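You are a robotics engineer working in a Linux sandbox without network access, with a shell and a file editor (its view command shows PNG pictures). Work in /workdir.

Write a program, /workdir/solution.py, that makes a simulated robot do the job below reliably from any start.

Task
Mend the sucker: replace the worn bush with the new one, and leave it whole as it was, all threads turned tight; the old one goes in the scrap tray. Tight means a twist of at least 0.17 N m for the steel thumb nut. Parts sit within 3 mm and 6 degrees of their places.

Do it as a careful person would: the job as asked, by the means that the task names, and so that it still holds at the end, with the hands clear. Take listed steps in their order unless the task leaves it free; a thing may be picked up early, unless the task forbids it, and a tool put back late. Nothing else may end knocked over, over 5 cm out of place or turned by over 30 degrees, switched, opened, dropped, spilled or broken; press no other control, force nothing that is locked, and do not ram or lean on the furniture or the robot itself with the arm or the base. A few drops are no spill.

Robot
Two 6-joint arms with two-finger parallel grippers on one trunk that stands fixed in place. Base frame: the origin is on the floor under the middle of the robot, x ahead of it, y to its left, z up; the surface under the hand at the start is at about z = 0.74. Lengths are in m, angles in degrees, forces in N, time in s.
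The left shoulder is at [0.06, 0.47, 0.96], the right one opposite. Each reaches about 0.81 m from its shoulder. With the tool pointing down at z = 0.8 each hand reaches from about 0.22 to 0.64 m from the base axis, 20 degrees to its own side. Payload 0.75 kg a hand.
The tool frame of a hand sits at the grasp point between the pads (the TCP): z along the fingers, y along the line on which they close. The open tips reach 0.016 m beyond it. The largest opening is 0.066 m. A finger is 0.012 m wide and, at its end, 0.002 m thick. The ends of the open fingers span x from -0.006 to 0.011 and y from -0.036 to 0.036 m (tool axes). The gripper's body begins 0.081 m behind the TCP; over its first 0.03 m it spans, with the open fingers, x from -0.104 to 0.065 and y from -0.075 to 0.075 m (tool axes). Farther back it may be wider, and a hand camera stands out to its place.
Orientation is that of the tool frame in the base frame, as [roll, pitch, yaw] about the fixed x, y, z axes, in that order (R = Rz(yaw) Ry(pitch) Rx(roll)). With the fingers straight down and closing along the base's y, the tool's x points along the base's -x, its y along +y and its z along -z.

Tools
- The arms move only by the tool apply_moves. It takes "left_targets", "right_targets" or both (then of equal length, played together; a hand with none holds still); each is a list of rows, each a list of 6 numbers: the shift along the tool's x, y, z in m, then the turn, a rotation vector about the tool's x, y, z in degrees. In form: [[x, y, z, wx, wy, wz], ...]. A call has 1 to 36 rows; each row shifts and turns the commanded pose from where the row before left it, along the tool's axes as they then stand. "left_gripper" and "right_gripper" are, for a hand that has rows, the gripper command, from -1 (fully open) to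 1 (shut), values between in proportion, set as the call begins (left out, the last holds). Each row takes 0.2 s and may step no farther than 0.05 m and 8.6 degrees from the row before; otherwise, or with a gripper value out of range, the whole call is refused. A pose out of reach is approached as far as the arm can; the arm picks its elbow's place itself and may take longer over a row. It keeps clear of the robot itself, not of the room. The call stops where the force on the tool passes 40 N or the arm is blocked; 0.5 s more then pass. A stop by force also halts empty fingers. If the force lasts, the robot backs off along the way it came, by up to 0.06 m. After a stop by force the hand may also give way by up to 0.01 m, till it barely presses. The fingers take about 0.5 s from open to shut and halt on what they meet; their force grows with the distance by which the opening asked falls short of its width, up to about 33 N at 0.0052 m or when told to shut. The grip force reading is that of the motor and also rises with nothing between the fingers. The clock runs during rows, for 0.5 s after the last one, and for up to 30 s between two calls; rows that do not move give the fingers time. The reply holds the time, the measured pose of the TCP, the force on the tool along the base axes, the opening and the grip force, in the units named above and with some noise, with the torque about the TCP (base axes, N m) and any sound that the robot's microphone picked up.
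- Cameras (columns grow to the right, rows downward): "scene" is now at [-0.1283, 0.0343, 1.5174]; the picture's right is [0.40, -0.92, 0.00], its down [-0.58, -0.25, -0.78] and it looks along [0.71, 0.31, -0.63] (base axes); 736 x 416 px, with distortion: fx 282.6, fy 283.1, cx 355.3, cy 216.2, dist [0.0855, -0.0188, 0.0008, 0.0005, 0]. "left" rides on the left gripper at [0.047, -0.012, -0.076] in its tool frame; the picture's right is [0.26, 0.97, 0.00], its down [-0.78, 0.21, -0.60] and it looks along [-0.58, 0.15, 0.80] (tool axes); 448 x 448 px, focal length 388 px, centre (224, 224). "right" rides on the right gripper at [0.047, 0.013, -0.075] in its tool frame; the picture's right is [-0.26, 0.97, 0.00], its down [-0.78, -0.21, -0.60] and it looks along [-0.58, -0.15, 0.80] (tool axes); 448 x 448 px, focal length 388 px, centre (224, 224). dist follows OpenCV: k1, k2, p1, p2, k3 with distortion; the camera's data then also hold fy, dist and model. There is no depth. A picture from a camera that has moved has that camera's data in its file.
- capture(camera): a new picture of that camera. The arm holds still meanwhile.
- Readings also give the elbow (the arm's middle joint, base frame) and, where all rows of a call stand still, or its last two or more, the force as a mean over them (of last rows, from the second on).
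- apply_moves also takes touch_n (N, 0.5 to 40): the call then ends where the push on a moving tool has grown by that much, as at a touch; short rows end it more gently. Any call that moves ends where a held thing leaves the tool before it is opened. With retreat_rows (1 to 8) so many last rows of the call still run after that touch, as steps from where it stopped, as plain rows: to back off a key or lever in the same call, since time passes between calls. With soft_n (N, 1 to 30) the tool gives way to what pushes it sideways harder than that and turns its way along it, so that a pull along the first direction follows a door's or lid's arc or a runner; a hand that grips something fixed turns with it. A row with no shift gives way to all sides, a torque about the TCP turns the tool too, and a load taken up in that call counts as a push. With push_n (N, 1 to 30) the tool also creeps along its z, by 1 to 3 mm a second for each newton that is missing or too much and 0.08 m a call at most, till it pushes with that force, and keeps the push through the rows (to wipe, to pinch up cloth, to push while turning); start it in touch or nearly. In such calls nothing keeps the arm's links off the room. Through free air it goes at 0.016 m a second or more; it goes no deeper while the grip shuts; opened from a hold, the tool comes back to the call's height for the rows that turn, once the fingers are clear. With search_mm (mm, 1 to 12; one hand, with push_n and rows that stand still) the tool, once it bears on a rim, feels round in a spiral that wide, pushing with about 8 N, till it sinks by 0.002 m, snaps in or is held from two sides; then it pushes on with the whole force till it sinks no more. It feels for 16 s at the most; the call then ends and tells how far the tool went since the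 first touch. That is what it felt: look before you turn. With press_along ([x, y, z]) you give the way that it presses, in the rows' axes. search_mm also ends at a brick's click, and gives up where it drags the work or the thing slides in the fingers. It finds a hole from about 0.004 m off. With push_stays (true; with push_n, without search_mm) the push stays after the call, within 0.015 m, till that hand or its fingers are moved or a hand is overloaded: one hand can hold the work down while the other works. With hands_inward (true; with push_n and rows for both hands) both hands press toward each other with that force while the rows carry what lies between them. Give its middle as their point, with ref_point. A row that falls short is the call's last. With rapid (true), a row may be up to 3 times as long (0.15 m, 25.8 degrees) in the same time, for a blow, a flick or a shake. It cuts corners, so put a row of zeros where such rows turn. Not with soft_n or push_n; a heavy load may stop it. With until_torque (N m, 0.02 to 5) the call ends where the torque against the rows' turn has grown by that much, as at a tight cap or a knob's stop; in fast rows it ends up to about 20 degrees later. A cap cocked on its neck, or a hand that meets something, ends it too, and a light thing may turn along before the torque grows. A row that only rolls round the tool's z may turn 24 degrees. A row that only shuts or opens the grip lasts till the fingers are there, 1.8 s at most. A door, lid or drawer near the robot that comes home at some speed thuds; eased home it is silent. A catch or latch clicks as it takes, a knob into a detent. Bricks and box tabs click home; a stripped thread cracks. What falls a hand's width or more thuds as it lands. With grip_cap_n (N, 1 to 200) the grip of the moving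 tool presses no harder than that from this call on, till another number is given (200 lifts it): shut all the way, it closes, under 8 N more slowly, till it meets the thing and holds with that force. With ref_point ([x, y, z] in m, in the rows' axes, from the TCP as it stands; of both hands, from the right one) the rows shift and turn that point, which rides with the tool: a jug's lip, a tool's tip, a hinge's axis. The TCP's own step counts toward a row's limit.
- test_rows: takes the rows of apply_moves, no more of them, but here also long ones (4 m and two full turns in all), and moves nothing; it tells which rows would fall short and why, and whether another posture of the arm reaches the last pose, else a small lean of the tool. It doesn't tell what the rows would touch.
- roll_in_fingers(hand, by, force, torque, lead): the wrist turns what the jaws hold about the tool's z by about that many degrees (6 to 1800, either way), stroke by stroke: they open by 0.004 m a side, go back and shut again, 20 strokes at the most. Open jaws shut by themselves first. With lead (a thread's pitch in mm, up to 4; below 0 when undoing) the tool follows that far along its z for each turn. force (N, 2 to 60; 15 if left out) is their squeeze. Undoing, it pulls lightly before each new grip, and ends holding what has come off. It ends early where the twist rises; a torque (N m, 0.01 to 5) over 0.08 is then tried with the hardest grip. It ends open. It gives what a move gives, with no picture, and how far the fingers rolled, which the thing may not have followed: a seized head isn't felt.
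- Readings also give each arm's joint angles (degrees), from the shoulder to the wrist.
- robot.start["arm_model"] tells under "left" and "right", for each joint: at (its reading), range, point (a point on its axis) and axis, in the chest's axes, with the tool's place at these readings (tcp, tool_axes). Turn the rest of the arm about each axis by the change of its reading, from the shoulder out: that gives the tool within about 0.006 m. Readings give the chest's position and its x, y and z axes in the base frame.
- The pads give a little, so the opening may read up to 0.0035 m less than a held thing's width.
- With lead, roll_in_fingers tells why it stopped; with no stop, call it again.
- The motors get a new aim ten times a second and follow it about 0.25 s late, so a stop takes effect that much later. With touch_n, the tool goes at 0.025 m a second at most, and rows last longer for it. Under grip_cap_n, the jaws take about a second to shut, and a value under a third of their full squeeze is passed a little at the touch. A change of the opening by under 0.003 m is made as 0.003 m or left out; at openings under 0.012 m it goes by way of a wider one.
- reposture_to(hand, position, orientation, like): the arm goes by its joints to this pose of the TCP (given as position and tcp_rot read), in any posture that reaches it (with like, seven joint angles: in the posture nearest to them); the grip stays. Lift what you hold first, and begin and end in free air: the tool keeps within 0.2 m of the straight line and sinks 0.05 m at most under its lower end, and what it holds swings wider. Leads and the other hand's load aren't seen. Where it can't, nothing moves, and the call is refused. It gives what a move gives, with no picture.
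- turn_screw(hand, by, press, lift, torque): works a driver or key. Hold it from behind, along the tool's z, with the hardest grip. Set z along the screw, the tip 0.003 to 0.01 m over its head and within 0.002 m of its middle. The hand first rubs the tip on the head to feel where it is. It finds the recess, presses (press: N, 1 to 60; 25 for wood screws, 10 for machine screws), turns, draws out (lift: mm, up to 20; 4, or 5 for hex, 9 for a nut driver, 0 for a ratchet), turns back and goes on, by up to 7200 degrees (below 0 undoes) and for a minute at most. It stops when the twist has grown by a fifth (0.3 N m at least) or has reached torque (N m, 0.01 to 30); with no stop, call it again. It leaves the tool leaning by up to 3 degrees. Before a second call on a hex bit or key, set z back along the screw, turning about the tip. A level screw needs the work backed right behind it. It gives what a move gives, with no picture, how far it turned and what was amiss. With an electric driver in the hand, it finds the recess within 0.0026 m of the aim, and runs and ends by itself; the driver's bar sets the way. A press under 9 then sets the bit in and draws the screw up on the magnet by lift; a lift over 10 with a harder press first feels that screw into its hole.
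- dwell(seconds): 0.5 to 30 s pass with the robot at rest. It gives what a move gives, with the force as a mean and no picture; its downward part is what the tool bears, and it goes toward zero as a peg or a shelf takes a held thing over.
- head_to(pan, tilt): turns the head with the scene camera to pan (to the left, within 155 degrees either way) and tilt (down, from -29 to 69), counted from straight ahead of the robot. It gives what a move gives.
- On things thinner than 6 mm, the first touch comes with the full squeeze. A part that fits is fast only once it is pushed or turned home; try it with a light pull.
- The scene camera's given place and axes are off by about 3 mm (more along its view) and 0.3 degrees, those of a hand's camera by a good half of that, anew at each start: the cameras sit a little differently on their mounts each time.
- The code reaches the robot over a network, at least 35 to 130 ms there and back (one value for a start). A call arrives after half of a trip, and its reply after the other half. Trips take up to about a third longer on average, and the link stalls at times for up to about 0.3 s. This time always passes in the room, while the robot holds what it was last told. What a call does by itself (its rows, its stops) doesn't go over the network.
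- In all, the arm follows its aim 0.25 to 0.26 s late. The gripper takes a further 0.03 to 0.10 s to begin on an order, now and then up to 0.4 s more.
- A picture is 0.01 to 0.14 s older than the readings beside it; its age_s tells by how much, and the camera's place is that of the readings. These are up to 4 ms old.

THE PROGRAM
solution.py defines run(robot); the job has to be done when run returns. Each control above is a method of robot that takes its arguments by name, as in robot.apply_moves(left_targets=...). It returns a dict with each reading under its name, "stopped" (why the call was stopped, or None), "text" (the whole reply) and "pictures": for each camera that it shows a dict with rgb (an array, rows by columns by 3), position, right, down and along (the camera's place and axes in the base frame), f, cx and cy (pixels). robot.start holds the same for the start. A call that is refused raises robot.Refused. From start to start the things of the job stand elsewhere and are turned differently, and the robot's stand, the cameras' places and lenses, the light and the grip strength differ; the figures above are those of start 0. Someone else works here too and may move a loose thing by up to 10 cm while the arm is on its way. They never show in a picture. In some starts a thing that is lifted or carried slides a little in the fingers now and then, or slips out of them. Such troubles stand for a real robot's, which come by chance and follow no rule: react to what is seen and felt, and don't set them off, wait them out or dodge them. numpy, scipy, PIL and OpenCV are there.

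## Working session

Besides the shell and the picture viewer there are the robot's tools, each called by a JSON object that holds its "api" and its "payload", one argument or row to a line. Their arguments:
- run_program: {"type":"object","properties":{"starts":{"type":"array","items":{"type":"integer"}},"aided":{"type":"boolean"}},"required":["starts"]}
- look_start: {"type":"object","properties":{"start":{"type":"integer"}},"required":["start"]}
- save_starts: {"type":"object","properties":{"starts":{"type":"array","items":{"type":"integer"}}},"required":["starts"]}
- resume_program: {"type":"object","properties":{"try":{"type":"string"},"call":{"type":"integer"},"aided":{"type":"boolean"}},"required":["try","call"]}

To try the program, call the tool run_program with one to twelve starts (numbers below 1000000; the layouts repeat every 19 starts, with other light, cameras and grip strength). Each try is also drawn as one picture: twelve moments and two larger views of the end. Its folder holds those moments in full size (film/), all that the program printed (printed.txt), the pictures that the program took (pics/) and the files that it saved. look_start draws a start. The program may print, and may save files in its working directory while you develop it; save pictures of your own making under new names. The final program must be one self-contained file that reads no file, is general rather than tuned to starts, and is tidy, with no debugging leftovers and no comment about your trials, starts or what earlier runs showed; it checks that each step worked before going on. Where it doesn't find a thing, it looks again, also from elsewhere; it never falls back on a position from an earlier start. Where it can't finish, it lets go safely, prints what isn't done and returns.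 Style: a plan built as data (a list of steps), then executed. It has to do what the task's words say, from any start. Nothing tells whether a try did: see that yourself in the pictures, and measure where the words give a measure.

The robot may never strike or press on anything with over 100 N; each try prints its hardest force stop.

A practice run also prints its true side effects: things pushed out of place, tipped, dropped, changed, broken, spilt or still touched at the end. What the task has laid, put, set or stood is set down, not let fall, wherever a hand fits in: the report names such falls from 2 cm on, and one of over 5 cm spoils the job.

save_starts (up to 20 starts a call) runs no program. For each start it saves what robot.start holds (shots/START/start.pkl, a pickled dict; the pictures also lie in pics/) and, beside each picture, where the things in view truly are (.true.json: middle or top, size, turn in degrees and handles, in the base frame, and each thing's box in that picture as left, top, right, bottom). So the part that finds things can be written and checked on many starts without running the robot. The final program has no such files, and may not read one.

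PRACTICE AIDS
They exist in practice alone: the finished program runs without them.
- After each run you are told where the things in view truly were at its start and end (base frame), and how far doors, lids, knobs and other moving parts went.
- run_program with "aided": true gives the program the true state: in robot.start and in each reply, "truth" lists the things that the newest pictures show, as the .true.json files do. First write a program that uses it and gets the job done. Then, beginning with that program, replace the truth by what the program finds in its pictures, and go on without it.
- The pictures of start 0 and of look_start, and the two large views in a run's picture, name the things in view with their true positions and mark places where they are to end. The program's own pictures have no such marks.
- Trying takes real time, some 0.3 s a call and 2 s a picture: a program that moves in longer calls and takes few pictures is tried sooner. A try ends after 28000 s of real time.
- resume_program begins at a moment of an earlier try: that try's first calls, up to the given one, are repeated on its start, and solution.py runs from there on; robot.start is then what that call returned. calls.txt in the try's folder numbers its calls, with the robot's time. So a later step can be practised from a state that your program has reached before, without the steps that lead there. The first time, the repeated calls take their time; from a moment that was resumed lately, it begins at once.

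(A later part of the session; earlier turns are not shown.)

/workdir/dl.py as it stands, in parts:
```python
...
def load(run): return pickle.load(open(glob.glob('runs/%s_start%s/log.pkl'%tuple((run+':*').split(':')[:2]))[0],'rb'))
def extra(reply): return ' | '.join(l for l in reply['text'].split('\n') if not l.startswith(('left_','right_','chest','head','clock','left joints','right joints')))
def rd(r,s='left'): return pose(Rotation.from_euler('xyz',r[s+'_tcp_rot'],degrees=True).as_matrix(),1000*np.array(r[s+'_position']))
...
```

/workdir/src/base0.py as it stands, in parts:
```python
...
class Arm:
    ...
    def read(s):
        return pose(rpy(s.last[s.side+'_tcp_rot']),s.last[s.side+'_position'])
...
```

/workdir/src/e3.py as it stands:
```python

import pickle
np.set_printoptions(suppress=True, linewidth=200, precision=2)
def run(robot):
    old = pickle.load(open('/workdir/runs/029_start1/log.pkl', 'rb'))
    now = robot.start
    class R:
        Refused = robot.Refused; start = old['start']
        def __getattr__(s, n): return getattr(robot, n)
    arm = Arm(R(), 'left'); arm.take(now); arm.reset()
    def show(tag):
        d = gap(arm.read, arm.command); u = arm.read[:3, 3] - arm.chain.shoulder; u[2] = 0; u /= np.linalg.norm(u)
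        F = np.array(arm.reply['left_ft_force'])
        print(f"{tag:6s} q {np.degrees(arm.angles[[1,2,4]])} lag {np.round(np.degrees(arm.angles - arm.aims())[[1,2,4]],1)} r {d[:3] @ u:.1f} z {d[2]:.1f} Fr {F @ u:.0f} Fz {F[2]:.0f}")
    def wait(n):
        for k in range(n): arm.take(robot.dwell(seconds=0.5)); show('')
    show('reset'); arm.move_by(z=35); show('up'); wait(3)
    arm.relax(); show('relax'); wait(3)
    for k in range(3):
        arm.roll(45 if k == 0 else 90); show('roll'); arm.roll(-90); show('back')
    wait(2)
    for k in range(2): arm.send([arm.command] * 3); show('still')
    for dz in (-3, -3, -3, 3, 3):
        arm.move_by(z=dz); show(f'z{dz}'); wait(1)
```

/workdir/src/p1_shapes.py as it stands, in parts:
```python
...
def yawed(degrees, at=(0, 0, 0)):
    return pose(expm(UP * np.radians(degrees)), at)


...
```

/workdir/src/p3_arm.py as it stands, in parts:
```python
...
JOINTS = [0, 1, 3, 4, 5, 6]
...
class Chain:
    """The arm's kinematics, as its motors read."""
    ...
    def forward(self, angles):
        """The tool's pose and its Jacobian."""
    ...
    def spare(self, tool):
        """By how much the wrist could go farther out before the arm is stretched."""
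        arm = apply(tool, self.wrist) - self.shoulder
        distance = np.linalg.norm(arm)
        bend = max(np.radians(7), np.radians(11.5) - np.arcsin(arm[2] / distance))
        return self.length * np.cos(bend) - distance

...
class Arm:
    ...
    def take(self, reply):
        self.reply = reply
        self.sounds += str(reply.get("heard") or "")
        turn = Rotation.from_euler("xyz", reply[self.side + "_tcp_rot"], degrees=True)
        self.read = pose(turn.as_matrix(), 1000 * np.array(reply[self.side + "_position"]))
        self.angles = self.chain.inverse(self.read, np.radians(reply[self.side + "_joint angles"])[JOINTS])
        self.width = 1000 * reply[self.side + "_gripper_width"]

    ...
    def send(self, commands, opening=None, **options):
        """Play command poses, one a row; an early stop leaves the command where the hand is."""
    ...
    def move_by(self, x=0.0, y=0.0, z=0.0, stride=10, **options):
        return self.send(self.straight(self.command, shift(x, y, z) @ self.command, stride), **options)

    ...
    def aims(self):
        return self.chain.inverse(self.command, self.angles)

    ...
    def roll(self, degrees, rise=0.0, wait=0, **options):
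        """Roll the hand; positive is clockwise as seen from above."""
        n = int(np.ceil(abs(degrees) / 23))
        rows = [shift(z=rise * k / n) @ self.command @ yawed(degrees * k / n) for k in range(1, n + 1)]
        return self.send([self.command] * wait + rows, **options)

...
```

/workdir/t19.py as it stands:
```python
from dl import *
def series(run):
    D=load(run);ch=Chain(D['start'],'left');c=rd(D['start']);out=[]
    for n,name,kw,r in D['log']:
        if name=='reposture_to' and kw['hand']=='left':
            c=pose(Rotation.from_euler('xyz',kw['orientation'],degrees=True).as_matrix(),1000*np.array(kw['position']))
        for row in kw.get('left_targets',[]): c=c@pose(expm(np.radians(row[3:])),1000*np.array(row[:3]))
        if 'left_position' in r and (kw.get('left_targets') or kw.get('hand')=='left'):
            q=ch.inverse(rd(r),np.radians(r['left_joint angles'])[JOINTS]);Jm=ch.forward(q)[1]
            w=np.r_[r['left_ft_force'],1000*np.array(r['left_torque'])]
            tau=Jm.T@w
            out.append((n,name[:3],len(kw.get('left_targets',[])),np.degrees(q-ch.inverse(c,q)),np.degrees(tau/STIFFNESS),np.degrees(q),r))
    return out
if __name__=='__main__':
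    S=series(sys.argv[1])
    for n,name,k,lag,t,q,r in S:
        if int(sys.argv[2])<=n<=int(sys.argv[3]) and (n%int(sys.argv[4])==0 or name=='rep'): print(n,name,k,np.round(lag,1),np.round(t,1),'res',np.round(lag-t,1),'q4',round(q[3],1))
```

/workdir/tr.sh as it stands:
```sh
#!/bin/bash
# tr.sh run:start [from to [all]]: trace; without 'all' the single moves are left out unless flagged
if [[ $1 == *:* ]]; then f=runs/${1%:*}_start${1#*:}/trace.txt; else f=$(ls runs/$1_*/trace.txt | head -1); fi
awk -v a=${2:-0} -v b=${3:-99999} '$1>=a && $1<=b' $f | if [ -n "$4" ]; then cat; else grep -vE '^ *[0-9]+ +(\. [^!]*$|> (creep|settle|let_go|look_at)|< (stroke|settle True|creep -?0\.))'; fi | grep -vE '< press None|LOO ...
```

```bash
cd /workdir && python3 - <<'E'
s=open('src/e3.py').read()
s=s[:s.index("    show('reset')")]+'''    def joints(aims):
        arm.command = arm.chain.forward(aims)[0]
        like = np.zeros(7); like[JOINTS] = np.degrees(aims)
        t = arm.reply['clock']
        arm.take(robot.reposture_to(hand='left', position=(arm.command[:3, 3] / 1000).tolist(), orientation=Rotation.from_matrix(arm.command[:3, :3]).as_euler('xyz', degrees=True).tolist(), like=like.tolist()))
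        return f"J{arm.reply['clock'] - t:.1f}"
    arm.move_by(z=35); show('up')
    show(joints(arm.angles - arm.sag)); show(joints(arm.aims()))
    a = arm.aims()
    for k in range(6): show(joints(a + np.radians([0, 0, 0, 0, 0, 45 * (-1) ** k])))
    for k in range(3): arm.roll(90); show('roll'); arm.roll(-90); show('back')
    show(joints(a + np.radians([0, 0, 0, 0, 0, -45])))
    for k in range(4):
        arm.send([arm.command @ yawed(7.5 * (j + 1) * (-1) ** k) for j in range(12)]); show('slow')
'''
open('src/e3.py','w').write(s)
E
cat src/p1_shapes.py src/p1b_parts.py src/p2_vision.py src/p2b_scene.py src/p3_arm.py src/e3.py > solution.py
```

```text
(no output)
```

{"api": "resume_program", "payload": {
  "try": "029_start1",
  "call": 206
}}

```text
start 1: the program ran to its end; ended at 328 s after 21 calls; force stops 0; side effects: none; picture: runs/031_start1/film.png
truly, at the start (base frame, m): new bush middle [0.515, 0.053, 0.755], turned 96.0 degrees; blue cover plate middle [0.54, 0.17, 0.804], turned -90.0 degrees; steel thumb nut middle [0.54, 0.215, 0.814], turned -90.0 degrees; steel thumb nut middle [0.54, 0.125, 0.814], turned -90.0 degrees; red sucker cup middle [0.54, 0.17, 0.847], turned -90.0 degrees; scrap tray top [0.27, -0.11, 0.744], turned -101.0 degrees; scrap tray middle [0.27, -0.11, 0.752], turned -101.0 degrees
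truly, at the end (base frame, m): sucker piston middle [0.54, 0.17, 0.803], turned -88.0 degrees; new bush middle [0.515, 0.053, 0.755], turned 96.0 degrees; blue cover plate middle [0.54, 0.17, 0.804], turned -90.0 degrees; white spacer ring middle [0.463, 0.292, 0.746], turned -83.0 degrees; steel thumb nut middle [0.411, 0.168, 0.746], turned -35.0 degrees; steel thumb nut middle [0.54, 0.125, 0.814], turned -90.0 degrees; red sucker cup middle [0.426, 0.236, 0.748], turned -90.0 degrees; worn bush middle [0.54, 0.17, 0.793], turned -90.0 degrees; scrap tray top [0.27, -0.11, 0.744], turned -101.0 degrees; leaflet middle [0.814, 0.059, 0.873], turned -77.0 degrees; scrap tray middle [0.27, -0.11, 0.752], turned -101.0 degrees
up     q [56.95 37.49 83.75] lag [ 2.5  0.7 -0.1] r -6.4 z -29.7 Fr 4 Fz -7
J0.8   q [56.7  37.77 83.6 ] lag [ 1.2  0.7 -0.1] r -4.1 z -15.7 Fr -16 Fz -3
J0.7   q [56.68 37.82 83.58] lag [ 1.1  0.7 -0.2] r -4.2 z -15.7 Fr -15 Fz -3
J1.4   q [56.71 37.88 83.51] lag [ 1.2  0.8 -0.2] r -4.2 z -16.3 Fr 10 Fz 1
J1.9   q [56.83 37.74 83.47] lag [ 1.3  0.7 -0.3] r -3.8 z -16.8 Fr 21 Fz 0
J1.9   q [56.8  37.42 83.77] lag [1.3 0.3 0. ] r -3.5 z -14.9 Fr 12 Fz 1
J1.9   q [56.57 37.87 83.57] lag [ 1.   0.8 -0.2] r -4.1 z -14.8 Fr -17 Fz -3
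J1.9   q [56.64 37.69 83.55] lag [ 1.1  0.6 -0.2] r -3.5 z -14.6 Fr 2 Fz -1
J1.9   q [56.81 36.92 84.18] lag [ 1.3 -0.2  0.4] r -3.1 z -12.4 Fr -12 Fz 0
roll   q [56.8  38.11 83.39] lag [ 1.3  0.9 -0.2] r -4.9 z -18.5 Fr 12 Fz -1
back   q [56.72 37.63 83.8 ] lag [1.2 0.5 0. ] r -4.3 z -15.1 Fr 8 Fz 0
roll   q [56.7  37.68 83.7 ] lag [1.2 0.5 0.1] r -4.1 z -15.2 Fr 4 Fz -1
back   q [56.74 37.69 83.62] lag [ 1.2  0.6 -0.1] r -4.0 z -15.7 Fr 17 Fz 1
roll   q [56.64 37.29 83.62] lag [ 1.2  0.1 -0. ] r -2.3 z -12.5 Fr 12 Fz 2
back   q [56.61 37.6  83.62] lag [ 1.1  0.5 -0.1] r -3.3 z -13.8 Fr -9 Fz -2
J0.7   q [56.67 37.46 83.9 ] lag [1.1 0.4 0.2] r -3.9 z -13.8 Fr -14 Fz -2
slow   q [56.78 38.39 83.13] lag [ 1.3  1.2 -0.5] r -5.1 z -19.7 Fr 23 Fz -0
slow   q [56.74 37.41 83.91] lag [1.2 0.3 0.2] r -3.8 z -14.2 Fr 16 Fz 1
slow   q [56.63 37.62 83.41] lag [ 1.2  0.4 -0.2] r -2.8 z -14.2 Fr 15 Fz 1
slow   q [56.66 36.85 84.24] lag [ 1.1 -0.2  0.5] r -2.7 z -10.4 Fr -7 Fz 2
```

```bash
cd /workdir && ./tr.sh 029:1 263 463 | grep -vE '< (creep|sight|stance)|> settle' | cut -c1-130; ./tr.sh 029:1 490 512 all | cut -c1-135
```

```text
279 < locate second nut True 0.47/113 foot [45.7 0.6 70.6] mid [45.5 0.5] tilt 1.7 | true [45 0] foot 71 tilt 0
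330 < locate second nut True 0.53/113 foot [45.7 0.6 72.3] mid [45.6 0.5] tilt 1.4 | true [45 0] foot 73 tilt 0
334 > draw_off second nut
342 < draw_off RAISED Slip the second nut did not come off
342 STEP RAISED the second nut did not come off
342 > recover
345 ##### unscrew second nut
345 > reach_for second nut
347 < locate second nut True 0.49/112 foot [44.6 -0.6 74.5] mid [44.6 -0.5] tilt 0.9 | true [45 0] foot 73 tilt 0
349 < locate second nut True 0.48/112 foot [44.7 -0.7 74.3] mid [44.8 -0.6] tilt 1.0 | true [45 0] foot 73 tilt 0
372 < locate second nut True 0.50/112 foot [45.9 0.5 73] mid [45.8 0.4] tilt 1.6 | true [45 0] foot 74 tilt 0
376 > draw_off second nut
384 < draw_off RAISED Slip the second nut did not come off
384 STEP RAISED the second nut did not come off
384 > recover
387 ##### unscrew second nut
387 > reach_for second nut
389 < locate second nut True 0.53/112 foot [45.9 0.3 73] mid [45.8 0.2] tilt 1.2 | true [45 0] foot 74 tilt 0
391 < locate second nut True 0.52/112 foot [45.8 0.2 73.1] mid [45.8 -0] tilt 1.9 | true [45 0] foot 74 tilt 0
446 < locate second nut True 0.47/112 foot [45.1 -0.8 74.8] mid [45.2 -0.8] tilt 0.8 | true [45 0] foot 74 tilt 0
450 > draw_off second nut
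451 < free_spot @[-122.8 -155.7 0]
451 > set_down @[-122.8 -155.7 0]
453 < see_held second nut 0.50/75 moved [0.8 0.2 -2] [-0.1 -2.5 -0] foot [-122.5 -154.9 7.1] tilt 2.4 | true [-123 -156] foot 8 ti
463 < locate second nut True 0.60/113 foot [-122.5 -154.7 -1] mid [-122.6 -154.7] tilt 0.7 | true [-122 -155] foot 0 tilt 0
463 == 6 @call 463 clock 602.0
463 ##### take_off plate
463 > reach_for plate 
490 < locate plate True 0.76/178 foot [-232 -101.9 -0] mid [-232 -102] tilt 0.4 | true [-231 -103] foot 0 tilt 0
490 == 7 @call 490 clock 636.4
490 ##### scrap worn bush
490 < stance (12.00,-70.00,12)
490 > reach_for worn bush 
490 < stance (12.37,-40.10,12)
491 pads [1.1 1.2 125.6] hd -40 lag [0 -0.7 -0.9 0 0.7 0.1] eff -5.6 w 49.1 g 0 F [2 -1 4] Tz 0.02 tw 0.02 
492 < sight 0.49/449 corr [-0.5 -0.6 -0] [0.1 -0.3 0.2]
492 < locate worn bush True 0.64/189 foot [0.2 0.7 37.7] mid [0.1 0.5] tilt 0.9 | true [0 1] foot 38 tilt 0
493 pads [0 2.1 61.9] hd -40 lag [-0.1 -0.7 -0.6 -0.1 0.4 0.1] eff -5.7 w 49.1 g 0 F [2 -2 4] Tz 0.0 tw 0.01 
494 < sight 0.44/527 corr [0.2 0.2 0.1] [0.3 -0.1 0.1]
494 < locate worn bush True 0.63/201 foot [-0.2 0.4 38.3] mid [-0.2 0.3] tilt 0.3 | true [0 1] foot 38 tilt 0
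494 > creep @[-0.5 -0.1 68.5] force=3 near=1
495 pads [0.9 1.2 58.1] hd -40 lag [-0.1 -0.8 -0.2 0.1 -0.1 -0.3] eff -6.5 w 49.1 g 0 F [1 -2 3] Tz -0.05 tw -0.04 
496 pads [0.8 0.9 56.7] hd -40 lag [0 -0.9 -0.1 0.2 0.1 -0.4] eff -7.1 w 49.1 g 0 F [-4 3 4] Tz 0.02 tw -0.01 
496 < creep -0.02
496 > settle @[-0.5 -0.1 68.5]
497 pads [0.9 1.3 56.7] hd -40 lag [0 -0.9 -0.1 0.1 -0.1 -0.3] eff -7.0 w 33.1 g 32 F [-3 2 6] Tz 0.03 tw 0.03 
498 pads [0.9 1.2 56.8] hd -40 lag [0 0 0 0 0 0] eff -0.2 w 33.1 g 33 F [-5 3 -0] Tz 0.03 tw 0.02 
498 > draw_off worn bush
498 > creep @[-0.7 -0.7 152.2] force=30 stride=4 wiggle=8 near=2
499 foot [0.2 0.3 39.6] hd -48 lag [0 1 0.3 0.3 0.2 0.2] eff 7.8 w 33.1 g 32 F [1 -1 -6] Tz 0.05 tw 0.07 
500 foot [1.1 0.4 40.8] hd -33 lag [-0.1 1.8 0.8 0.2 0.5 -1.2] eff 14.6 w 33.1 g 33 F [10 -7 -10] Tz -0.1 tw -0.12 
501 foot [2.4 2.8 44.4] hd -48 lag [0 2.6 0.9 0.2 1.1 0.1] eff 21.3 w 32.8 g 32 F [-7 4 -15] Tz -0.01 tw 0.02 
502 foot [2.8 2.5 45.8] hd -34 lag [0.1 3.2 0.6 0 0.9 -1.7] eff 26.0 w 32.4 g 31 F [11 -8 -17] Tz -0.1 tw -0.19 
503 foot [3.8 3.4 46.3] hd -48 lag [0.2 4.1 1.2 0.1 0.8 0.1] eff 33.3 w 31.9 g 29 F [18 -12 -23] Tz -0.02 tw 0.01 
505 foot [3.8 3.6 46] hd -37 lag [0 0 -0.1 0 0.2 0] eff 0.4 w 31.9 g 28 F [0 -1 -3] Tz 0.07 tw 0.04 
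506 foot [3.8 3.4 46.1] hd -45 lag [0.1 0 0 -0.1 0.1 0.6] eff -0.0 w 31.9 g 29 F [-2 1 -2] Tz 0.0 tw 0.03 
506 < creep 75.89
506 > let_go 83.69
507 foot [3.8 3.4 46.1] hd -45 lag [0 0 0 0 0 0] eff 0.0 w 31.9 g 29 F [-2 2 -2] Tz 0.02 tw 0.02 
508 pads [4.5 3.6 64.4] hd -45 lag [0 0 -0.1 0.1 0.3 -0.1] eff 0.3 w 49.0 g 0 F [-7 4 -2] Tz 0.05 tw 0.03 
509 pads [4.6 2.7 135.2] hd -46 lag [0 1 0.6 0.1 -0.2 -0.2] eff 7.8 w 49.0 g 0 F [2 -2 -8] Tz 0.04 tw 0.02 
509 < draw_off RAISED Slip the worn bush did not come off
509 STEP RAISED the worn bush did not come off
509 > recover
511 pads [4.1 3 135] hd -46 lag [0 0 0.1 -0.2 -0.1 0.1] eff -0.1 w 63.9 g 0 F [13 -7 2] Tz 0.01 tw 0.02 
512 pads [4.3 2.4 148.5] hd -46 lag [0 1 0.1 0 -0.1 -0] eff 7.9 w 63.9 g 0 F [0 0 -7] Tz -0.01 tw -0.02 
512 ##### scrap worn bush
512 < stance (12.00,-70.00,12)
512 > reach_for worn bush 
512 < stance (12.37,-40.10,12)
```

```bash
cd /workdir && ./tr.sh 029:3 812 845 all | grep -vE '> creep' | cut -c1-140
```

```text
812 foot [31 -14.5 85.7] hd -69 lag [-0.2 -1.1 0.8 0 -0.2 -0.3] eff -8.7 w 22.2 g 33 F [-18 14 -1] Tz 0.03 tw 0.00 
813 < see_held second nut 0.58/74 moved [-0.2 0.1 0.3] [0.6 0.6 0] foot [30.5 -15.3 85.5] tilt 1.5 | true [30 -16] foot 87 tilt 3
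813 < sight 0.55/312 corr [-0.8 0.1 -0.5] [0 0.1 0.1]
814 foot [33.5 -12.8 80.7] hd -69 lag [-0.1 -0.4 -0.2 -0.3 0.3 0.2] eff -3.0 w 22.2 g 33 F [6 -4 2] Tz 0.03 tw 0.05 
815 foot [35.8 -13.2 77.5] hd -69 lag [0 -0.5 0.3 -0.1 0.1 0.2] eff -3.8 w 22.2 g 33 F [-13 11 -2] Tz 0.02 tw 0.02 
816 foot [37.6 -11.7 76.2] hd -69 lag [0.1 -0.5 0.1 0 0.1 0.2] eff -3.7 w 22.2 g 33 F [-16 12 -2] Tz 0.06 tw 0.03 
817 foot [38.2 -11.1 76.2] hd -69 lag [0.1 -0.7 -0.1 0.1 0 0.1] eff -5.3 w 22.2 g 33 F [4 -3 2] Tz -0.01 tw 0.01 
818 foot [34.8 -12 72] hd -69 lag [0.1 -0.8 0.2 0.1 0.1 -0] eff -6.0 w 22.2 g 33 F [-19 14 -0] Tz 0.02 tw 0.00 
818 < creep -1.61
819 < see_held second nut 0.64/74 moved [0.2 -0.1 -0.2] [-0.5 -0.5 -0] foot [35.3 -12.6 71.3] tilt 0.8 | true [34 -13] foot 73 tilt 3
819 < sight 0.53/317 corr [-0.4 -0.2 -0.5] [-0.1 0 0.1]
820 foot [34.7 -13.8 66.2] hd -69 lag [0 0.1 0.8 0 -0.5 -0] eff 0.7 w 22.2 g 33 F [16 -13 -2] Tz -0.01 tw 0.01 
821 foot [31.5 -17.3 94.8] hd -69 lag [0 0.7 0.4 -0.1 -0.4 -0.2] eff 5.3 w 22.2 g 33 F [23 -20 -2] Tz -0.05 tw -0.02 
822 foot [30.9 -14.2 84.7] hd -69 lag [-0.2 -0.7 0 0.1 0.1 -0.2] eff -5.0 w 22.2 g 33 F [-20 16 -2] Tz 0.03 tw 0.02 
823 < see_held second nut 0.60/75 moved [0 0.1 -0.1] [0 -0.1 -0] foot [30.7 -13.8 84.6] tilt 0.9 | true [30 -14] foot 86 tilt 3
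823 < sight 0.55/317 corr [0.2 0.3 0.1] [0 0 -0]
824 foot [34.2 -13.8 80.8] hd -69 lag [-0.1 0.3 -1.6 0 1.1 0.1] eff 2.3 w 22.2 g 34 F [8 -7 0] Tz -0.02 tw 0.02 
825 foot [31.6 -16.7 66.3] hd -69 lag [-0.1 0.5 0.4 0 -0.4 0.1] eff 4.2 w 22.2 g 33 F [25 -20 -2] Tz -0.05 tw 0.01 
825 < creep -7.31
826 < see_held second nut 0.66/64 moved [-0.3 -0.1 0.4] [0.4 -0.8 -0] foot [31.5 -16.5 67.2] tilt 0.9 | true [31 -17] foot 68 tilt 3
826 < sight 0.50/378 corr [0.2 0 0.5] [-0.1 0.1 0.1]
827 foot [31 -17.3 70.1] hd -69 lag [0 -1.4 2.2 -0.1 -1.1 -0] eff -10.7 w 22.2 g 33 F [-14 11 -1] Tz 0.02 tw 0.01 
828 foot [26.9 -22.2 91.4] hd -69 lag [0 1.6 -0.7 -0.1 0.5 0] eff 12.2 w 22.2 g 33 F [7 -6 -7] Tz -0.02 tw -0.00 
829 foot [30 -17.9 87] hd -69 lag [-0.1 -1.3 1 0.2 -0.4 0.1] eff -10.3 w 22.2 g 33 F [-12 8 1] Tz -0.01 tw 0.03 
829 < thread_on RAISED Trouble the second nut does not go onto its pin
829 STEP RAISED the second nut does not go onto its pin
829 > recover
831 foot [22.6 -27.6 135.4] hd -69 lag [0 1.1 0.2 0 -0.3 -0.3] eff 8.4 w 22.2 g 33 F [13 -11 -4] Tz -0.01 tw -0.02 
831 ##### screw_on second nut
831 > carry_to_pin second nut
831 < stance (13.14,-69.28,12)
832 < see_held second nut 0.57/74 moved [0.3 0 -0.4] [-0.1 -0.1 -0] foot [22.7 -28.1 134.3] tilt 1.5 | true [22 -28] foot 136 tilt 4
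832 < sight 0.61/394 corr [-0.6 0.1 -0.6] [0 -0.2 0.1]
832 < stance (13.25,-64.28,12)
833 foot [29.7 -16.4 88.3] hd -64 lag [-0.1 -0.8 -0.3 -0.1 0.3 -0] eff -6.3 w 22.2 g 32 F [-3 3 4] Tz 0.01 tw 0.02 
833 > thread_on second nut 5
834 < see_held second nut 0.64/75 moved [-0.1 0 0.3] [0.4 0 0] foot [29.3 -16.4 88.5] tilt 0.8 | true [29 -17] foot 89 tilt 3
834 < sight 0.57/331 corr [0 0.1 -0.1] [0 0 -0]
835 foot [28.5 -18.6 67.7] hd -64 lag [-0.1 0.3 0.9 -0.2 -0.6 -0] eff 2.0 w 22.2 g 33 F [25 -19 -4] Tz 0.02 tw 0.03 
835 < creep -14.88
836 < see_held second nut 0.55/73 moved [-0.1 0.1 0.2] [0.5 0 -0] foot [29 -17.4 69.7] tilt 1.6 | true [28 -19] foot 68 tilt 4
836 < sight 0.46/384 corr [1.2 -0.7 1.8] [0 -0.1 0.1]
837 foot [34.8 -15.1 83.2] hd -64 lag [0 -0.3 0.8 -0.1 -0.2 -0.1] eff -2.1 w 22.2 g 33 F [5 -5 -1] Tz -0.03 tw -0.00 
837 < creep -9.59
838 < see_held second nut 0.59/74 moved [0.1 0 -0.1] [-0.1 -0.1 -0] foot [33.9 -16.2 82] tilt 0.3 | true [34 -16] foot 83 tilt 2
838 < sight 0.55/318 corr [-1.1 1 -1.1] [0.1 0.1 0.1]
839 foot [32.2 -18.1 74.1] hd -64 lag [0 0 1.5 0 -0.8 0] eff 0.1 w 22.2 g 34 F [-2 2 -4] Tz -0.01 tw 0.01 
840 foot [29.9 -20.9 91.7] hd -64 lag [0 1.6 -0.8 0 0.5 -0.1] eff 12.0 w 22.2 g 33 F [14 -11 -5] Tz -0.07 tw -0.02 
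841 foot [29.9 -21 79.1] hd -64 lag [0.1 -0.1 0 0.2 0 0.1] eff -0.8 w 22.2 g 33 F [11 -9 1] Tz 0.01 tw 0.02 
842 < see_held second nut 0.62/74 moved [0.1 0 -0] [-1 -0.1 -0] foot [30.4 -21.1 78.9] tilt 2.0 | true [29 -21] foot 80 tilt 4
842 < sight 0.54/386 corr [0 -0.3 -0.1] [-0.1 -0.1 0.1]
842 < creep RAISED Trouble the left hand has been forced off its way
842 < thread_on RAISED Trouble the left hand has been forced off its way
842 STEP RAISED the left hand has been forced off its way
842 > recover
844 foot [21.8 -31.7 137.7] hd -64 lag [0 1 -0.1 -0.1 -0.2 -0.2] eff 8.2 w 22.2 g 33 F [12 -11 -4] Tz 0.0 tw -0.01 
844 ##### screw_on second nut
844 > carry_to_pin second nut
844 < stance (13.25,-64.28,12)
845 < see_held second nut 0.61/74 moved [0.1 0 -0.3] [-0.5 -0.1 -0] foot [21.8 -32 136.8] tilt 2.9 | true [21 -32] foot 138 tilt 5
845 < sight 0.63/431 corr [-0.3 0.1 -0.6] [0 -0.1 0]
845 < stance (13.25,-64.28,12)
```

```bash
cd /workdir && ./tr.sh 029:7 340 430 all | grep -vE '> creep|> settle|< creep' | awk 'NR<14 || /!|<|>/ || ($1>395 && $1<420)' | cut -c1-140
```

```text
340 pads [44.4 -1.2 78.1] hd -46 lag [0.1 -0.1 -0.1 -0.3 0.2 -0.4] eff -0.5 w 22.4 g 33 F [13 -9 0] Tz -0.05 tw -0.05 
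341 pads [44.8 -1.2 81.2] hd -135 lag [0.1 0.1 -0.2 -0.2 0.5 0.6] eff 0.6 w 33.3 g 0 F [-6 4 -4] Tz 0.03 tw 0.05 
342 pads [45 -0.5 82.1] hd -46 lag [0.1 0.4 -0.9 -0.2 0.9 -0.6] eff 3.1 w 22.1 g 33 F [-6 4 -0] Tz -0.03 tw -0.05 
343 pads [45.1 -1.3 80.1] hd -136 lag [0 0.3 -0.3 0 0.5 0.2] eff 2.2 w 33.3 g 0 F [3 -2 -4] Tz 0.0 tw 0.01 
344 pads [44.8 -0.5 81.4] hd -46 lag [0 0.4 -0.7 -0.2 0.7 -0.6] eff 2.8 w 22.4 g 33 F [-20 14 -4] Tz 0.0 tw -0.05 
345 pads [44.3 -1.5 77.6] hd -135 lag [0 0.3 0.1 -0.1 0.2 0.4] eff 2.7 w 33.3 g 0 F [2 -1 -5] Tz 0.04 tw 0.05 
346 pads [45 -0.6 79] hd -46 lag [0.1 0.8 -1.1 -0.2 0.9 -0.6] eff 6.5 w 22.4 g 33 F [-20 12 -8] Tz 0.01 tw -0.05 
347 pads [44.5 -1.6 78.1] hd -135 lag [0 0.6 -0.4 -0.1 0.6 0.3] eff 4.5 w 33.3 g 0 F [16 -12 -4] Tz -0.01 tw 0.03 
348 pads [45 -0.5 78.2] hd -47 lag [0.1 0.5 -0.2 -0.3 0.1 -0.7] eff 3.7 w 22.4 g 33 F [16 -12 1] Tz -0.07 tw -0.08 
349 pads [44 -2.4 78] hd -90 lag [0.1 0.4 0.1 -0.1 0.5 0.5] eff 2.8 w 33.3 g 0 F [11 -8 -4] Tz 0.08 tw 0.09 
350 < sight 0.67/90 corr [0.2 -0.3 0.1] [0 0 -0]
350 < locate second nut True 0.59/112 foot [46.4 -0.3 72.8] mid [46.3 -0.4] tilt 1.7 | true [45 0] foot 74 tilt 0
351 pads [44.5 -1.9 79.2] hd -103 lag [0.1 0.6 -0.7 -0.1 1 0.3] eff 4.8 w 33.3 g 0 F [3 -2 -4] Tz 0.07 tw 0.06 
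354 > draw_off second nut
359 > let_go 9.82
362 < draw_off RAISED Slip the second nut did not come off
362 > recover
365 > reach_for second nut
365 < stance (3.50,-80.76,3)
367 < sight 0.67/134 corr [-0.4 0.3 -0.6] [0.1 -0.1 0]
367 < locate second nut True 0.62/112 foot [46.3 -0.4 72.2] mid [46.1 -0.4] tilt 2.0 | true [45 0] foot 74 tilt 0
369 < sight 0.71/129 corr [0 -0.4 0.2] [0 -0.1 0.1]
369 < locate second nut True 0.56/112 foot [45.7 -0.4 73.5] mid [45.6 -0.5] tilt 1.0 | true [45 0] foot 74 tilt 0
396 pads [44.9 -0.5 80.1] hd -36 lag [0 -0.2 0.1 -0.1 0.1 -0.3] eff -1.9 w 22.4 g 33 F [16 -11 5] Tz -0.03 tw -0.03 
397 pads [44.4 -0.8 78.4] hd -125 lag [0 0.4 0 -0.1 0 0.4] eff 3.4 w 33.3 g 0 F [-4 4 -4] Tz 0.04 tw 0.05 
398 pads [45.4 0.3 82.3] hd -126 lag [0 1 -0.9 -0.3 0.8 0.1] eff 7.7 w 33.3 g 0 F [-4 4 -4] Tz 0.05 tw 0.03 
399 pads [45 0.2 79.7] hd -126 lag [0 -0.1 0.6 -0.1 -0.6 -0] eff -0.5 w 33.3 g 0 F [7 -6 -2] Tz -0.03 tw -0.01 
400 pads [45 1.1 84.2] hd -36 lag [0 0 -0.4 -0.1 0.3 -0.4] eff 0.3 w 22.4 g 33 F [3 -2 -1] Tz 0.02 tw -0.02 
401 pads [44.3 -0.2 79.4] hd -125 lag [0 0.4 -0.1 -0.1 0.1 0.6] eff 3.3 w 33.3 g 0 F [4 -2 -3] Tz 0.03 tw 0.07 
402 ! apply_moves HEARD thud None None None clock 542.8
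402 pads [44.5 -1 79.4] hd -38 lag [0 0.4 -0.1 -0.2 0.3 -1.7] eff 3.4 w 5.4 g 33 F [13 -8 -1] Tz -0.27 tw -0.25 !HEARD thud 
403 ! apply_moves HEARD thud, thud, thud, thud None None None clock 544.8
403 pads [44.7 -0.8 78.4] hd -126 lag [0 0.5 -0.1 -0.1 0.1 0.3] eff 4.2 w 33.3 g 0 F [21 -14 -2] Tz -0.03 tw 0.03 !HEARD thud, thud, thud, t
404 pads [44.7 -0.9 78] hd -126 lag [0 0.8 0 -0.2 0.1 -0.1] eff 6.3 w 33.3 g 0 F [26 -18 -4] Tz 0.0 tw 0.02 
405 pads [46.7 0.4 83.8] hd -126 lag [0 1 0.2 -0.3 0.2 -0.1] eff 7.7 w 33.3 g 0 F [18 -11 -5] Tz -0.03 tw 0.00 
406 pads [47.2 0.9 84.9] hd -126 lag [0 -0.1 -0.1 0 -0.1 0] eff -0.6 w 33.3 g 0 F [-2 0 -2] Tz 0.02 tw 0.01 
407 pads [47.1 0.8 85.6] hd -36 lag [0 -0.1 -0.1 0 0 -0.3] eff -1.0 w 0.0 g 24 F [-4 3 -2] Tz 0.01 tw -0.01 
408 pads [45.5 0.9 86] hd -126 lag [0 -0.1 -0.4 -0.1 0.3 0.2] eff -0.5 w 33.0 g 0 F [-5 3 -0] Tz 0.03 tw 0.02 
409 pads [44.1 0.1 81.9] hd -126 lag [0 -0.9 0.1 -0.1 -0.2 0.2] eff -7.0 w 33.0 g 0 F [6 -5 2] Tz 0.0 tw 0.02 
410 pads [43.7 -0.3 81.5] hd -126 lag [0 -0.1 0.2 0 -0.1 -0] eff -0.7 w 33.0 g 0 F [-2 2 -3] Tz 0.02 tw 0.01 
412 pads [43.8 0.2 85.6] hd -87 lag [0 0.2 -1.1 0 0.9 0.3] eff 1.8 w 0.0 g 25 F [-16 10 -2] Tz 0.02 tw 0.03 
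413 pads [46 -0.8 86.8] hd -81 lag [0.1 -0.3 -0.1 -0.1 0.4 -0.1] eff -2.3 w 33.0 g 0 F [-15 9 0] Tz -0.01 tw -0.01 
414 pads [44.2 -0.8 80.2] hd -81 lag [0.2 -1 1.2 -0.2 -0.7 0.1] eff -7.5 w 33.0 g 0 F [5 -4 2] Tz -0.05 tw -0.01 
415 pads [44.2 -0.8 80.2] hd -81 lag [0 0 0 0 0 -0] eff 0.0 w 33.0 g 0 F [-4 1 -3] Tz 0.03 tw 0.01 
416 < sight 0.65/124 corr [0.3 -0.2 0.2] [0.1 0 -0]
416 < locate second nut False 0.17/87 foot [45 0 74.1] mid [45 -0] tilt 0.0 | true [0 -134] foot 0 tilt 0
416 STEP RAISED the second nut is not on its stud
416 > recover
418 pads [44.3 -0.5 79.9] hd -81 lag [0 0 0.1 0 -0.1 -0] eff -0.0 w 47.9 g 0 F [13 -8 2] Tz 0.0 tw 0.02 
419 pads [40.3 -5.5 150.5] hd -80 lag [-0.1 1.2 -0.7 0 0.1 -0.1] eff 9.3 w 47.9 g 0 F [22 -16 -0] Tz 0.0 tw 0.01 
419 ##### unscrew second nut
419 > reach_for second nut
419 < stance (3.00,-90.76,3)
421 < sight 0.72/120 corr [-0.2 0.1 -0] [0 -0.2 -0]
421 < locate second nut False 0.24/112 foot [45 0 74.1] mid [45 -0] tilt 0.0 | true [0 -134] foot 0 tilt 0
421 > search second nut
421 > look_at [539.92 117.33 740] 260 0
423 < sight 0.73/692 corr [-0.8 -0.7 -0.9] [0 -0.5 0.1]
423 < locate second nut False 0.27/86 foot [45 0 74.1] mid [45 -0] tilt 0.0 | true [0 -134] foot 0 tilt 0
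423 < scan second nut True 0.57/115 foot [71.3 222.5 -0.5] mid [71.3 222.5] tilt 0.1 | true [0 -134] foot 0 tilt 0
423 < stance (339.22,-28.56,33)
425 < locate second nut True 0.42/115 foot [70.4 222.9 -2.4] mid [70.4 223] tilt 0.7 | true [0 -134] foot 0 tilt 0
426 > give_up
```

```bash
cd /workdir && ./tr.sh 029:3 790 811 all | grep -vE '> creep|< sight' | cut -c1-130 | tail -24; python3 - <<'E'
import sys; sys.argv=['x']
from t19 import *
D=load('029:3');ch=Chain(D['start'],'left')
for n,name,k,lag,t,q,r in series('029:3'):
    if n in (230,231,240,500,501,803,812,814,817,833): print(n,k,np.round(q,1),'aim',np.round(q-lag,1)[[1,2,4]],'spare',round(ch.spare(rd(r)),1),round(ch.spare(ch.forward(np.radians(q-lag))[0]),1),extra(r)[:100])
print(np.degrees(D['marks'][11]['arms']['left']['error'][:6]))
E
```

```text
791 foot [44.7 1.4 76] hd -70 lag [-0.3 -1 -1.6 -0.2 0.3 -0.1] eff -7.3 w 22.2 g 33 F [16 -12 11] Tz -0.05 tw 0.00 
792 foot [44.5 0.9 76.2] hd -69 lag [-0.4 -1.7 -0.9 0.1 -0.5 -0] eff -12.8 w 22.2 g 33 F [-9 8 7] Tz 0.06 tw 0.03 
793 foot [44.6 0.9 76.2] hd -69 lag [-0.4 -1.4 -0.8 -0.1 -0.4 -0] eff -10.8 w 22.2 g 32 F [14 -11 11] Tz 0.0 tw 0.03 
794 foot [44.6 0.9 76.2] hd -69 lag [-0.4 -1.6 -0.6 -0.1 -0.6 -0] eff -12.0 w 22.2 g 33 F [14 -10 12] Tz -0.01 tw 0.02 
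794 < creep 2.56
795 < see_held second nut 0.56/73 moved [0.2 0.1 -0.4] [0.3 -0.4 0] foot [44.7 0.9 75.9] tilt 0.8 | true [42 0] foot 77 tilt 3
795 > press 6 search_mm=5
796 ! apply_moves HEARD None None [0.0104, 0.0082, -0.0067] [-1.0, 0.79, 9.39] clock 1007.1
797 foot [35.8 9.9 65.5] hd -69 lag [0 1.2 -1.5 0 0.7 0.3] eff 8.6 w 22.2 g 33 F [22 -16 -1] Tz 0.0 tw 0.05 
798 < see_held second nut 0.71/55 moved [-0.3 -0.1 1] [-0.4 -3.1 -0] foot [35.5 9.4 66.3] tilt 2.2 | true [33 9] foot 68 tilt 1
799 foot [35.3 9.2 66.2] hd -69 lag [0 -0.6 1.2 0 -0.8 -0.1] eff -4.5 w 22.2 g 34 F [22 -16 1] Tz 0.04 tw 0.05 
800 foot [30 2.3 91.3] hd -69 lag [0 0.7 1 0 -0.6 -0.2] eff 5.2 w 22.2 g 33 F [9 -6 -5] Tz 0.04 tw 0.02 
801 foot [37.6 -8.2 85.6] hd -69 lag [-0.1 -1.1 0.7 0.1 -0.2 -0.1] eff -8.6 w 22.2 g 34 F [-3 5 1] Tz -0.05 tw -0.01 
802 < see_held second nut 0.61/75 moved [0.1 0.1 -0] [0.2 -0.2 -0] foot [37.2 -7.8 85.3] tilt 0.7 | true [36 -8] foot 87 tilt 3
803 foot [38.2 -6.9 82.2] hd -69 lag [-0.1 -1 0.7 0.2 0.1 -0.1] eff -7.7 w 22.2 g 33 F [-21 17 -1] Tz -0.01 tw 0.00 
804 foot [40.4 -4.7 76.4] hd -69 lag [-0.1 -0.6 0.5 -0.1 -0.4 0] eff -4.3 w 22.2 g 33 F [10 -7 5] Tz -0.03 tw 0.00 
805 foot [40.5 -4.3 76.2] hd -69 lag [0 -0.9 0.8 -0.4 -0.5 0] eff -6.8 w 22.2 g 33 F [19 -14 5] Tz -0.04 tw -0.01 
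806 foot [40.7 -5 76] hd -69 lag [0 -1.4 1.2 -0.1 -0.8 0] eff -10.8 w 22.2 g 33 F [1 0 4] Tz 0.03 tw 0.01 
807 foot [40.7 -5 76] hd -69 lag [0 -1.7 1.6 -0.1 -1 0] eff -12.7 w 22.2 g 33 F [-2 2 4] Tz -0.03 tw -0.01 
808 foot [40.6 -5.9 72.9] hd -69 lag [-0.1 -0.4 0.1 -0.1 0.1 0] eff -2.7 w 22.2 g 33 F [15 -11 3] Tz -0.02 tw 0.01 
808 < creep -0.69
809 < see_held second nut 0.57/75 moved [-0.2 -0.1 0.3] [0.4 -2.4 -0] foot [40.9 -5 73.6] tilt 2.0 | true [40 -5] foot 78 tilt 0
810 foot [41.1 -4.8 76.3] hd -69 lag [0 -0.9 1.2 0 -0.7 -0] eff -6.5 w 22.2 g 33 F [-9 6 -2] Tz 0.03 tw 0.02 
811 foot [36.2 -11.1 93.1] hd -69 lag [0 0.4 1.2 0 -0.8 -0.2] eff 3.0 w 22.2 g 33 F [5 -5 -6] Tz -0.01 tw -0.01 
230 3 [26.9 38.3 92.8  1.3 48.8  1.1] aim [37.1 92.4 48.2] spare 135.4 136.6 stops so far: 1, the hardest at 40 N
231 4 [26.9 35.2 92.4  1.3 52.9  1. ] aim [33.7 91.9 52.1] spare 139.8 139.5 stops so far: 1, the hardest at 40 N
240 1 [ 37.3  57.2  41.7   8.   73.1 -32.4] aim [55.7 41.7 72.1] spare 16.8 16.8 stops so far: 1, the hardest at 40 N
501 3 [ 37.3  55.7  43.5   7.1  69.5 -38.8] aim [55.3 41.7 69.6] spare 19.3 16.8 stops so far: 2, the hardest at 40 N
803 1 [ 38.2  63.5  25.6   4.1  86.2 -29.7] aim [63.  24.5 86.1] spare 0.3 -0.4 stops so far: 3, the hardest at 40 N
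812 6 [ 38.5  62.8  26.4   3.3  88.7 -29.4] aim [62.4 25.2 89. ] spare 0.8 0.0 stops so far: 3, the hardest at 40 N
814 1 [ 38.5  64.1  24.7   3.4  88.6 -28.9] aim [63.  24.5 88.3] spare -0.3 -0.4 stops so far: 3, the hardest at 40 N
817 1 [ 38.5  64.3  25.1   4.1  87.  -29.4] aim [63.6 24.7 87. ] spare -0.1 -0.3 stops so far: 3, the hardest at 40 N
833 7 [ 38.7  63.   25.2   2.6  90.1 -24.1] aim [62.4 25.2 89.8] spare 0.0 0.0 stops so far: 3, the hardest at 40 N
[-0.09 -0.09  0.17 -1.11  0.95 -1.77]
```

```bash
cd /workdir && ./tr.sh 029:9 888 935 all | grep -vE '> creep|> settle|< sight|< stance' | cut -c1-128 | sed -E 's/ lag \[[^]]*\]//; s/ Tz.*//'
```

```text
888 foot [0.8 0 87.2] hd -30 eff -2.8 w 16.8 g 32 F [-14 4 6]
889 foot [0.4 1.1 87.3] hd -16 eff -5.2 w 16.8 g 33 F [7 -2 11]
890 foot [0.7 0.2 87] hd -29 eff -8.7 w 16.8 g 33 F [15 -6 15]
891 foot [0.2 1.2 87.2] hd -16 eff -12.6 w 16.8 g 33 F [12 -5 18]
892 foot [-0.1 0.7 87.2] hd -30 eff -14.0 w 16.8 g 32 F [-4 1 14]
893 foot [-0.6 0.7 87.1] hd -16 eff -12.7 w 16.8 g 33 F [-6 2 14]
894 foot [-0.5 0.6 87.4] hd -22 eff -11.8 w 16.8 g 33 F [-14 4 12]
894 < creep 3.28
895 < see_held ring 0.86/45 moved [0 0 0] [0.2 0 -0] foot [-0.5 0 87.8] tilt 0.4 | true [-1 -1] foot 85 tilt 1
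896 foot [0.9 0.6 87.8] hd -22 eff 0.9 w 16.8 g 33 F [7 -2 5]
897 foot [1.2 0.4 87.4] hd -30 eff -6.9 w 16.8 g 32 F [8 -3 15]
898 foot [0.6 1.1 87.4] hd -16 eff -10.7 w 16.7 g 33 F [-2 1 14]
899 foot [0.3 0.8 87.4] hd -29 eff -14.4 w 16.7 g 33 F [-1 0 15]
900 foot [-0.3 0.5 87.3] hd -15 eff -14.5 w 16.7 g 33 F [-1 0 18]
901 foot [0.2 -0.1 87.2] hd -29 eff -15.5 w 16.7 g 33 F [2 -1 18]
902 foot [0.1 0 87.4] hd -23 eff -15.6 w 16.7 g 33 F [12 -4 19]
902 < creep 3.28
903 < see_held ring 0.84/40 moved [0 0 -0.1] [-0.1 0.4 -0] foot [0 0.1 87.6] tilt 0.4 | true [0 0] foot 85 tilt 0
904 foot [1.2 0.5 87.6] hd -23 eff 0.2 w 16.7 g 32 F [-2 2 5]
905 foot [1.8 0.5 87.5] hd -30 eff -8.0 w 16.7 g 33 F [4 -1 13]
906 foot [1.2 1.5 87.6] hd -16 eff -11.3 w 16.7 g 33 F [-2 1 14]
907 foot [1.4 0.7 87.5] hd -30 eff -13.0 w 16.7 g 33 F [-6 2 16]
908 foot [1 0.6 87] hd -15 eff -15.4 w 16.7 g 34 F [-13 6 17]
909 foot [1.4 0.8 87.1] hd -29 eff -19.0 w 16.7 g 32 F [13 -6 24]
910 foot [0.9 0.6 86] hd -15 eff -17.4 w 16.4 g 34 F [1 0 19]
911 foot [1.2 0.8 86.1] hd -29 eff -18.1 w 16.4 g 33 F [7 -3 21]
912 foot [0.7 0.5 85] hd -15 eff -17.1 w 16.3 g 33 F [0 1 18]
913 foot [0.6 1 85.1] hd -29 eff -17.0 w 16.3 g 33 F [-6 2 20]
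914 foot [0.4 0.6 84.2] hd -14 eff -17.9 w 16.3 g 33 F [12 -4 22]
915 foot [0.4 0.6 83.9] hd -21 eff -17.8 w 16.3 g 33 F [-2 0 20]
915 < creep -0.16
916 < see_held ring 0.76/34 moved [0.5 0.1 2.2] [-0.1 1 0] foot [0.6 0.4 86.5] tilt 1.0 | true [0 0] foot 85 tilt 0
916 > let_go 33.40
917 foot [1.5 0.5 86.6] hd -21 eff -0.7 w 16.3 g 33 F [7 -2 6]
918 pads [4.3 1.4 90.6] hd -21 eff -0.0 w 33.3 g 0 F [12 -4 1]
919 pads [0 -0.2 106.1] hd -21 eff 11.8 w 33.3 g 0 F [1 0 -8]
920 < locate ring True 0.86/86 foot [1.4 0.5 88.2] mid [1.5 0.6] tilt 1.1 | true [1 0] foot 85 tilt 1
920 STEP RAISED the ring is not in its seat
920 > recover
922 pads [-0.5 0 107] hd -21 eff -1.0 w 48.3 g 0 F [0 1 -0]
923 pads [-1.5 -0.3 145.5] hd -20 eff 5.6 w 48.3 g 0 F [0 0 -7]
923 ##### put_on ring
923 > reach_for ring
924 pads [2.5 -0.7 123.1] hd -22 eff -6.5 w 33.3 g 0 F [6 -2 4]
925 < locate ring True 0.88/85 foot [0.5 0.4 88.1] mid [0.6 0.4] tilt 1.0 | true [1 0] foot 85 tilt 1
926 pads [2.4 1.4 104.8] hd -23 eff -8.8 w 33.3 g 0 F [4 -2 4]
927 < locate ring True 0.90/85 foot [0.4 0.4 87.8] mid [0.5 0.4] tilt 1.2 | true [1 0] foot 85 tilt 1
928 pads [3 1.4 101.7] hd -23 eff -5.4 w 33.3 g 0 F [4 -1 5]
929 pads [-0.3 -0.4 90.5] hd -23 eff -3.3 w 33.3 g 0 F [14 -4 2]
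929 < creep -5.27
930 pads [1.7 0.2 90] hd -23 eff -2.7 w 33.3 g 0 F [15 -7 1]
931 pads [1.4 0.6 89.6] hd -23 eff -3.5 w 16.3 g 33 F [2 -1 1]
932 pads [0.6 0.3 89.6] hd -23 eff 0.5 w 16.3 g 33 F [4 -2 0]
932 > push_home ring
933 foot [1.5 0.6 87.2] hd -30 eff -6.2 w 16.3 g 33 F [16 -6 10]
934 foot [0.6 1.3 87.5] hd -16 eff -9.3 w 16.3 g 32 F [15 -6 10]
935 foot [0.9 0.7 87.4] hd -29 eff -13.7 w 16.3 g 34 F [15 -6 14]
```

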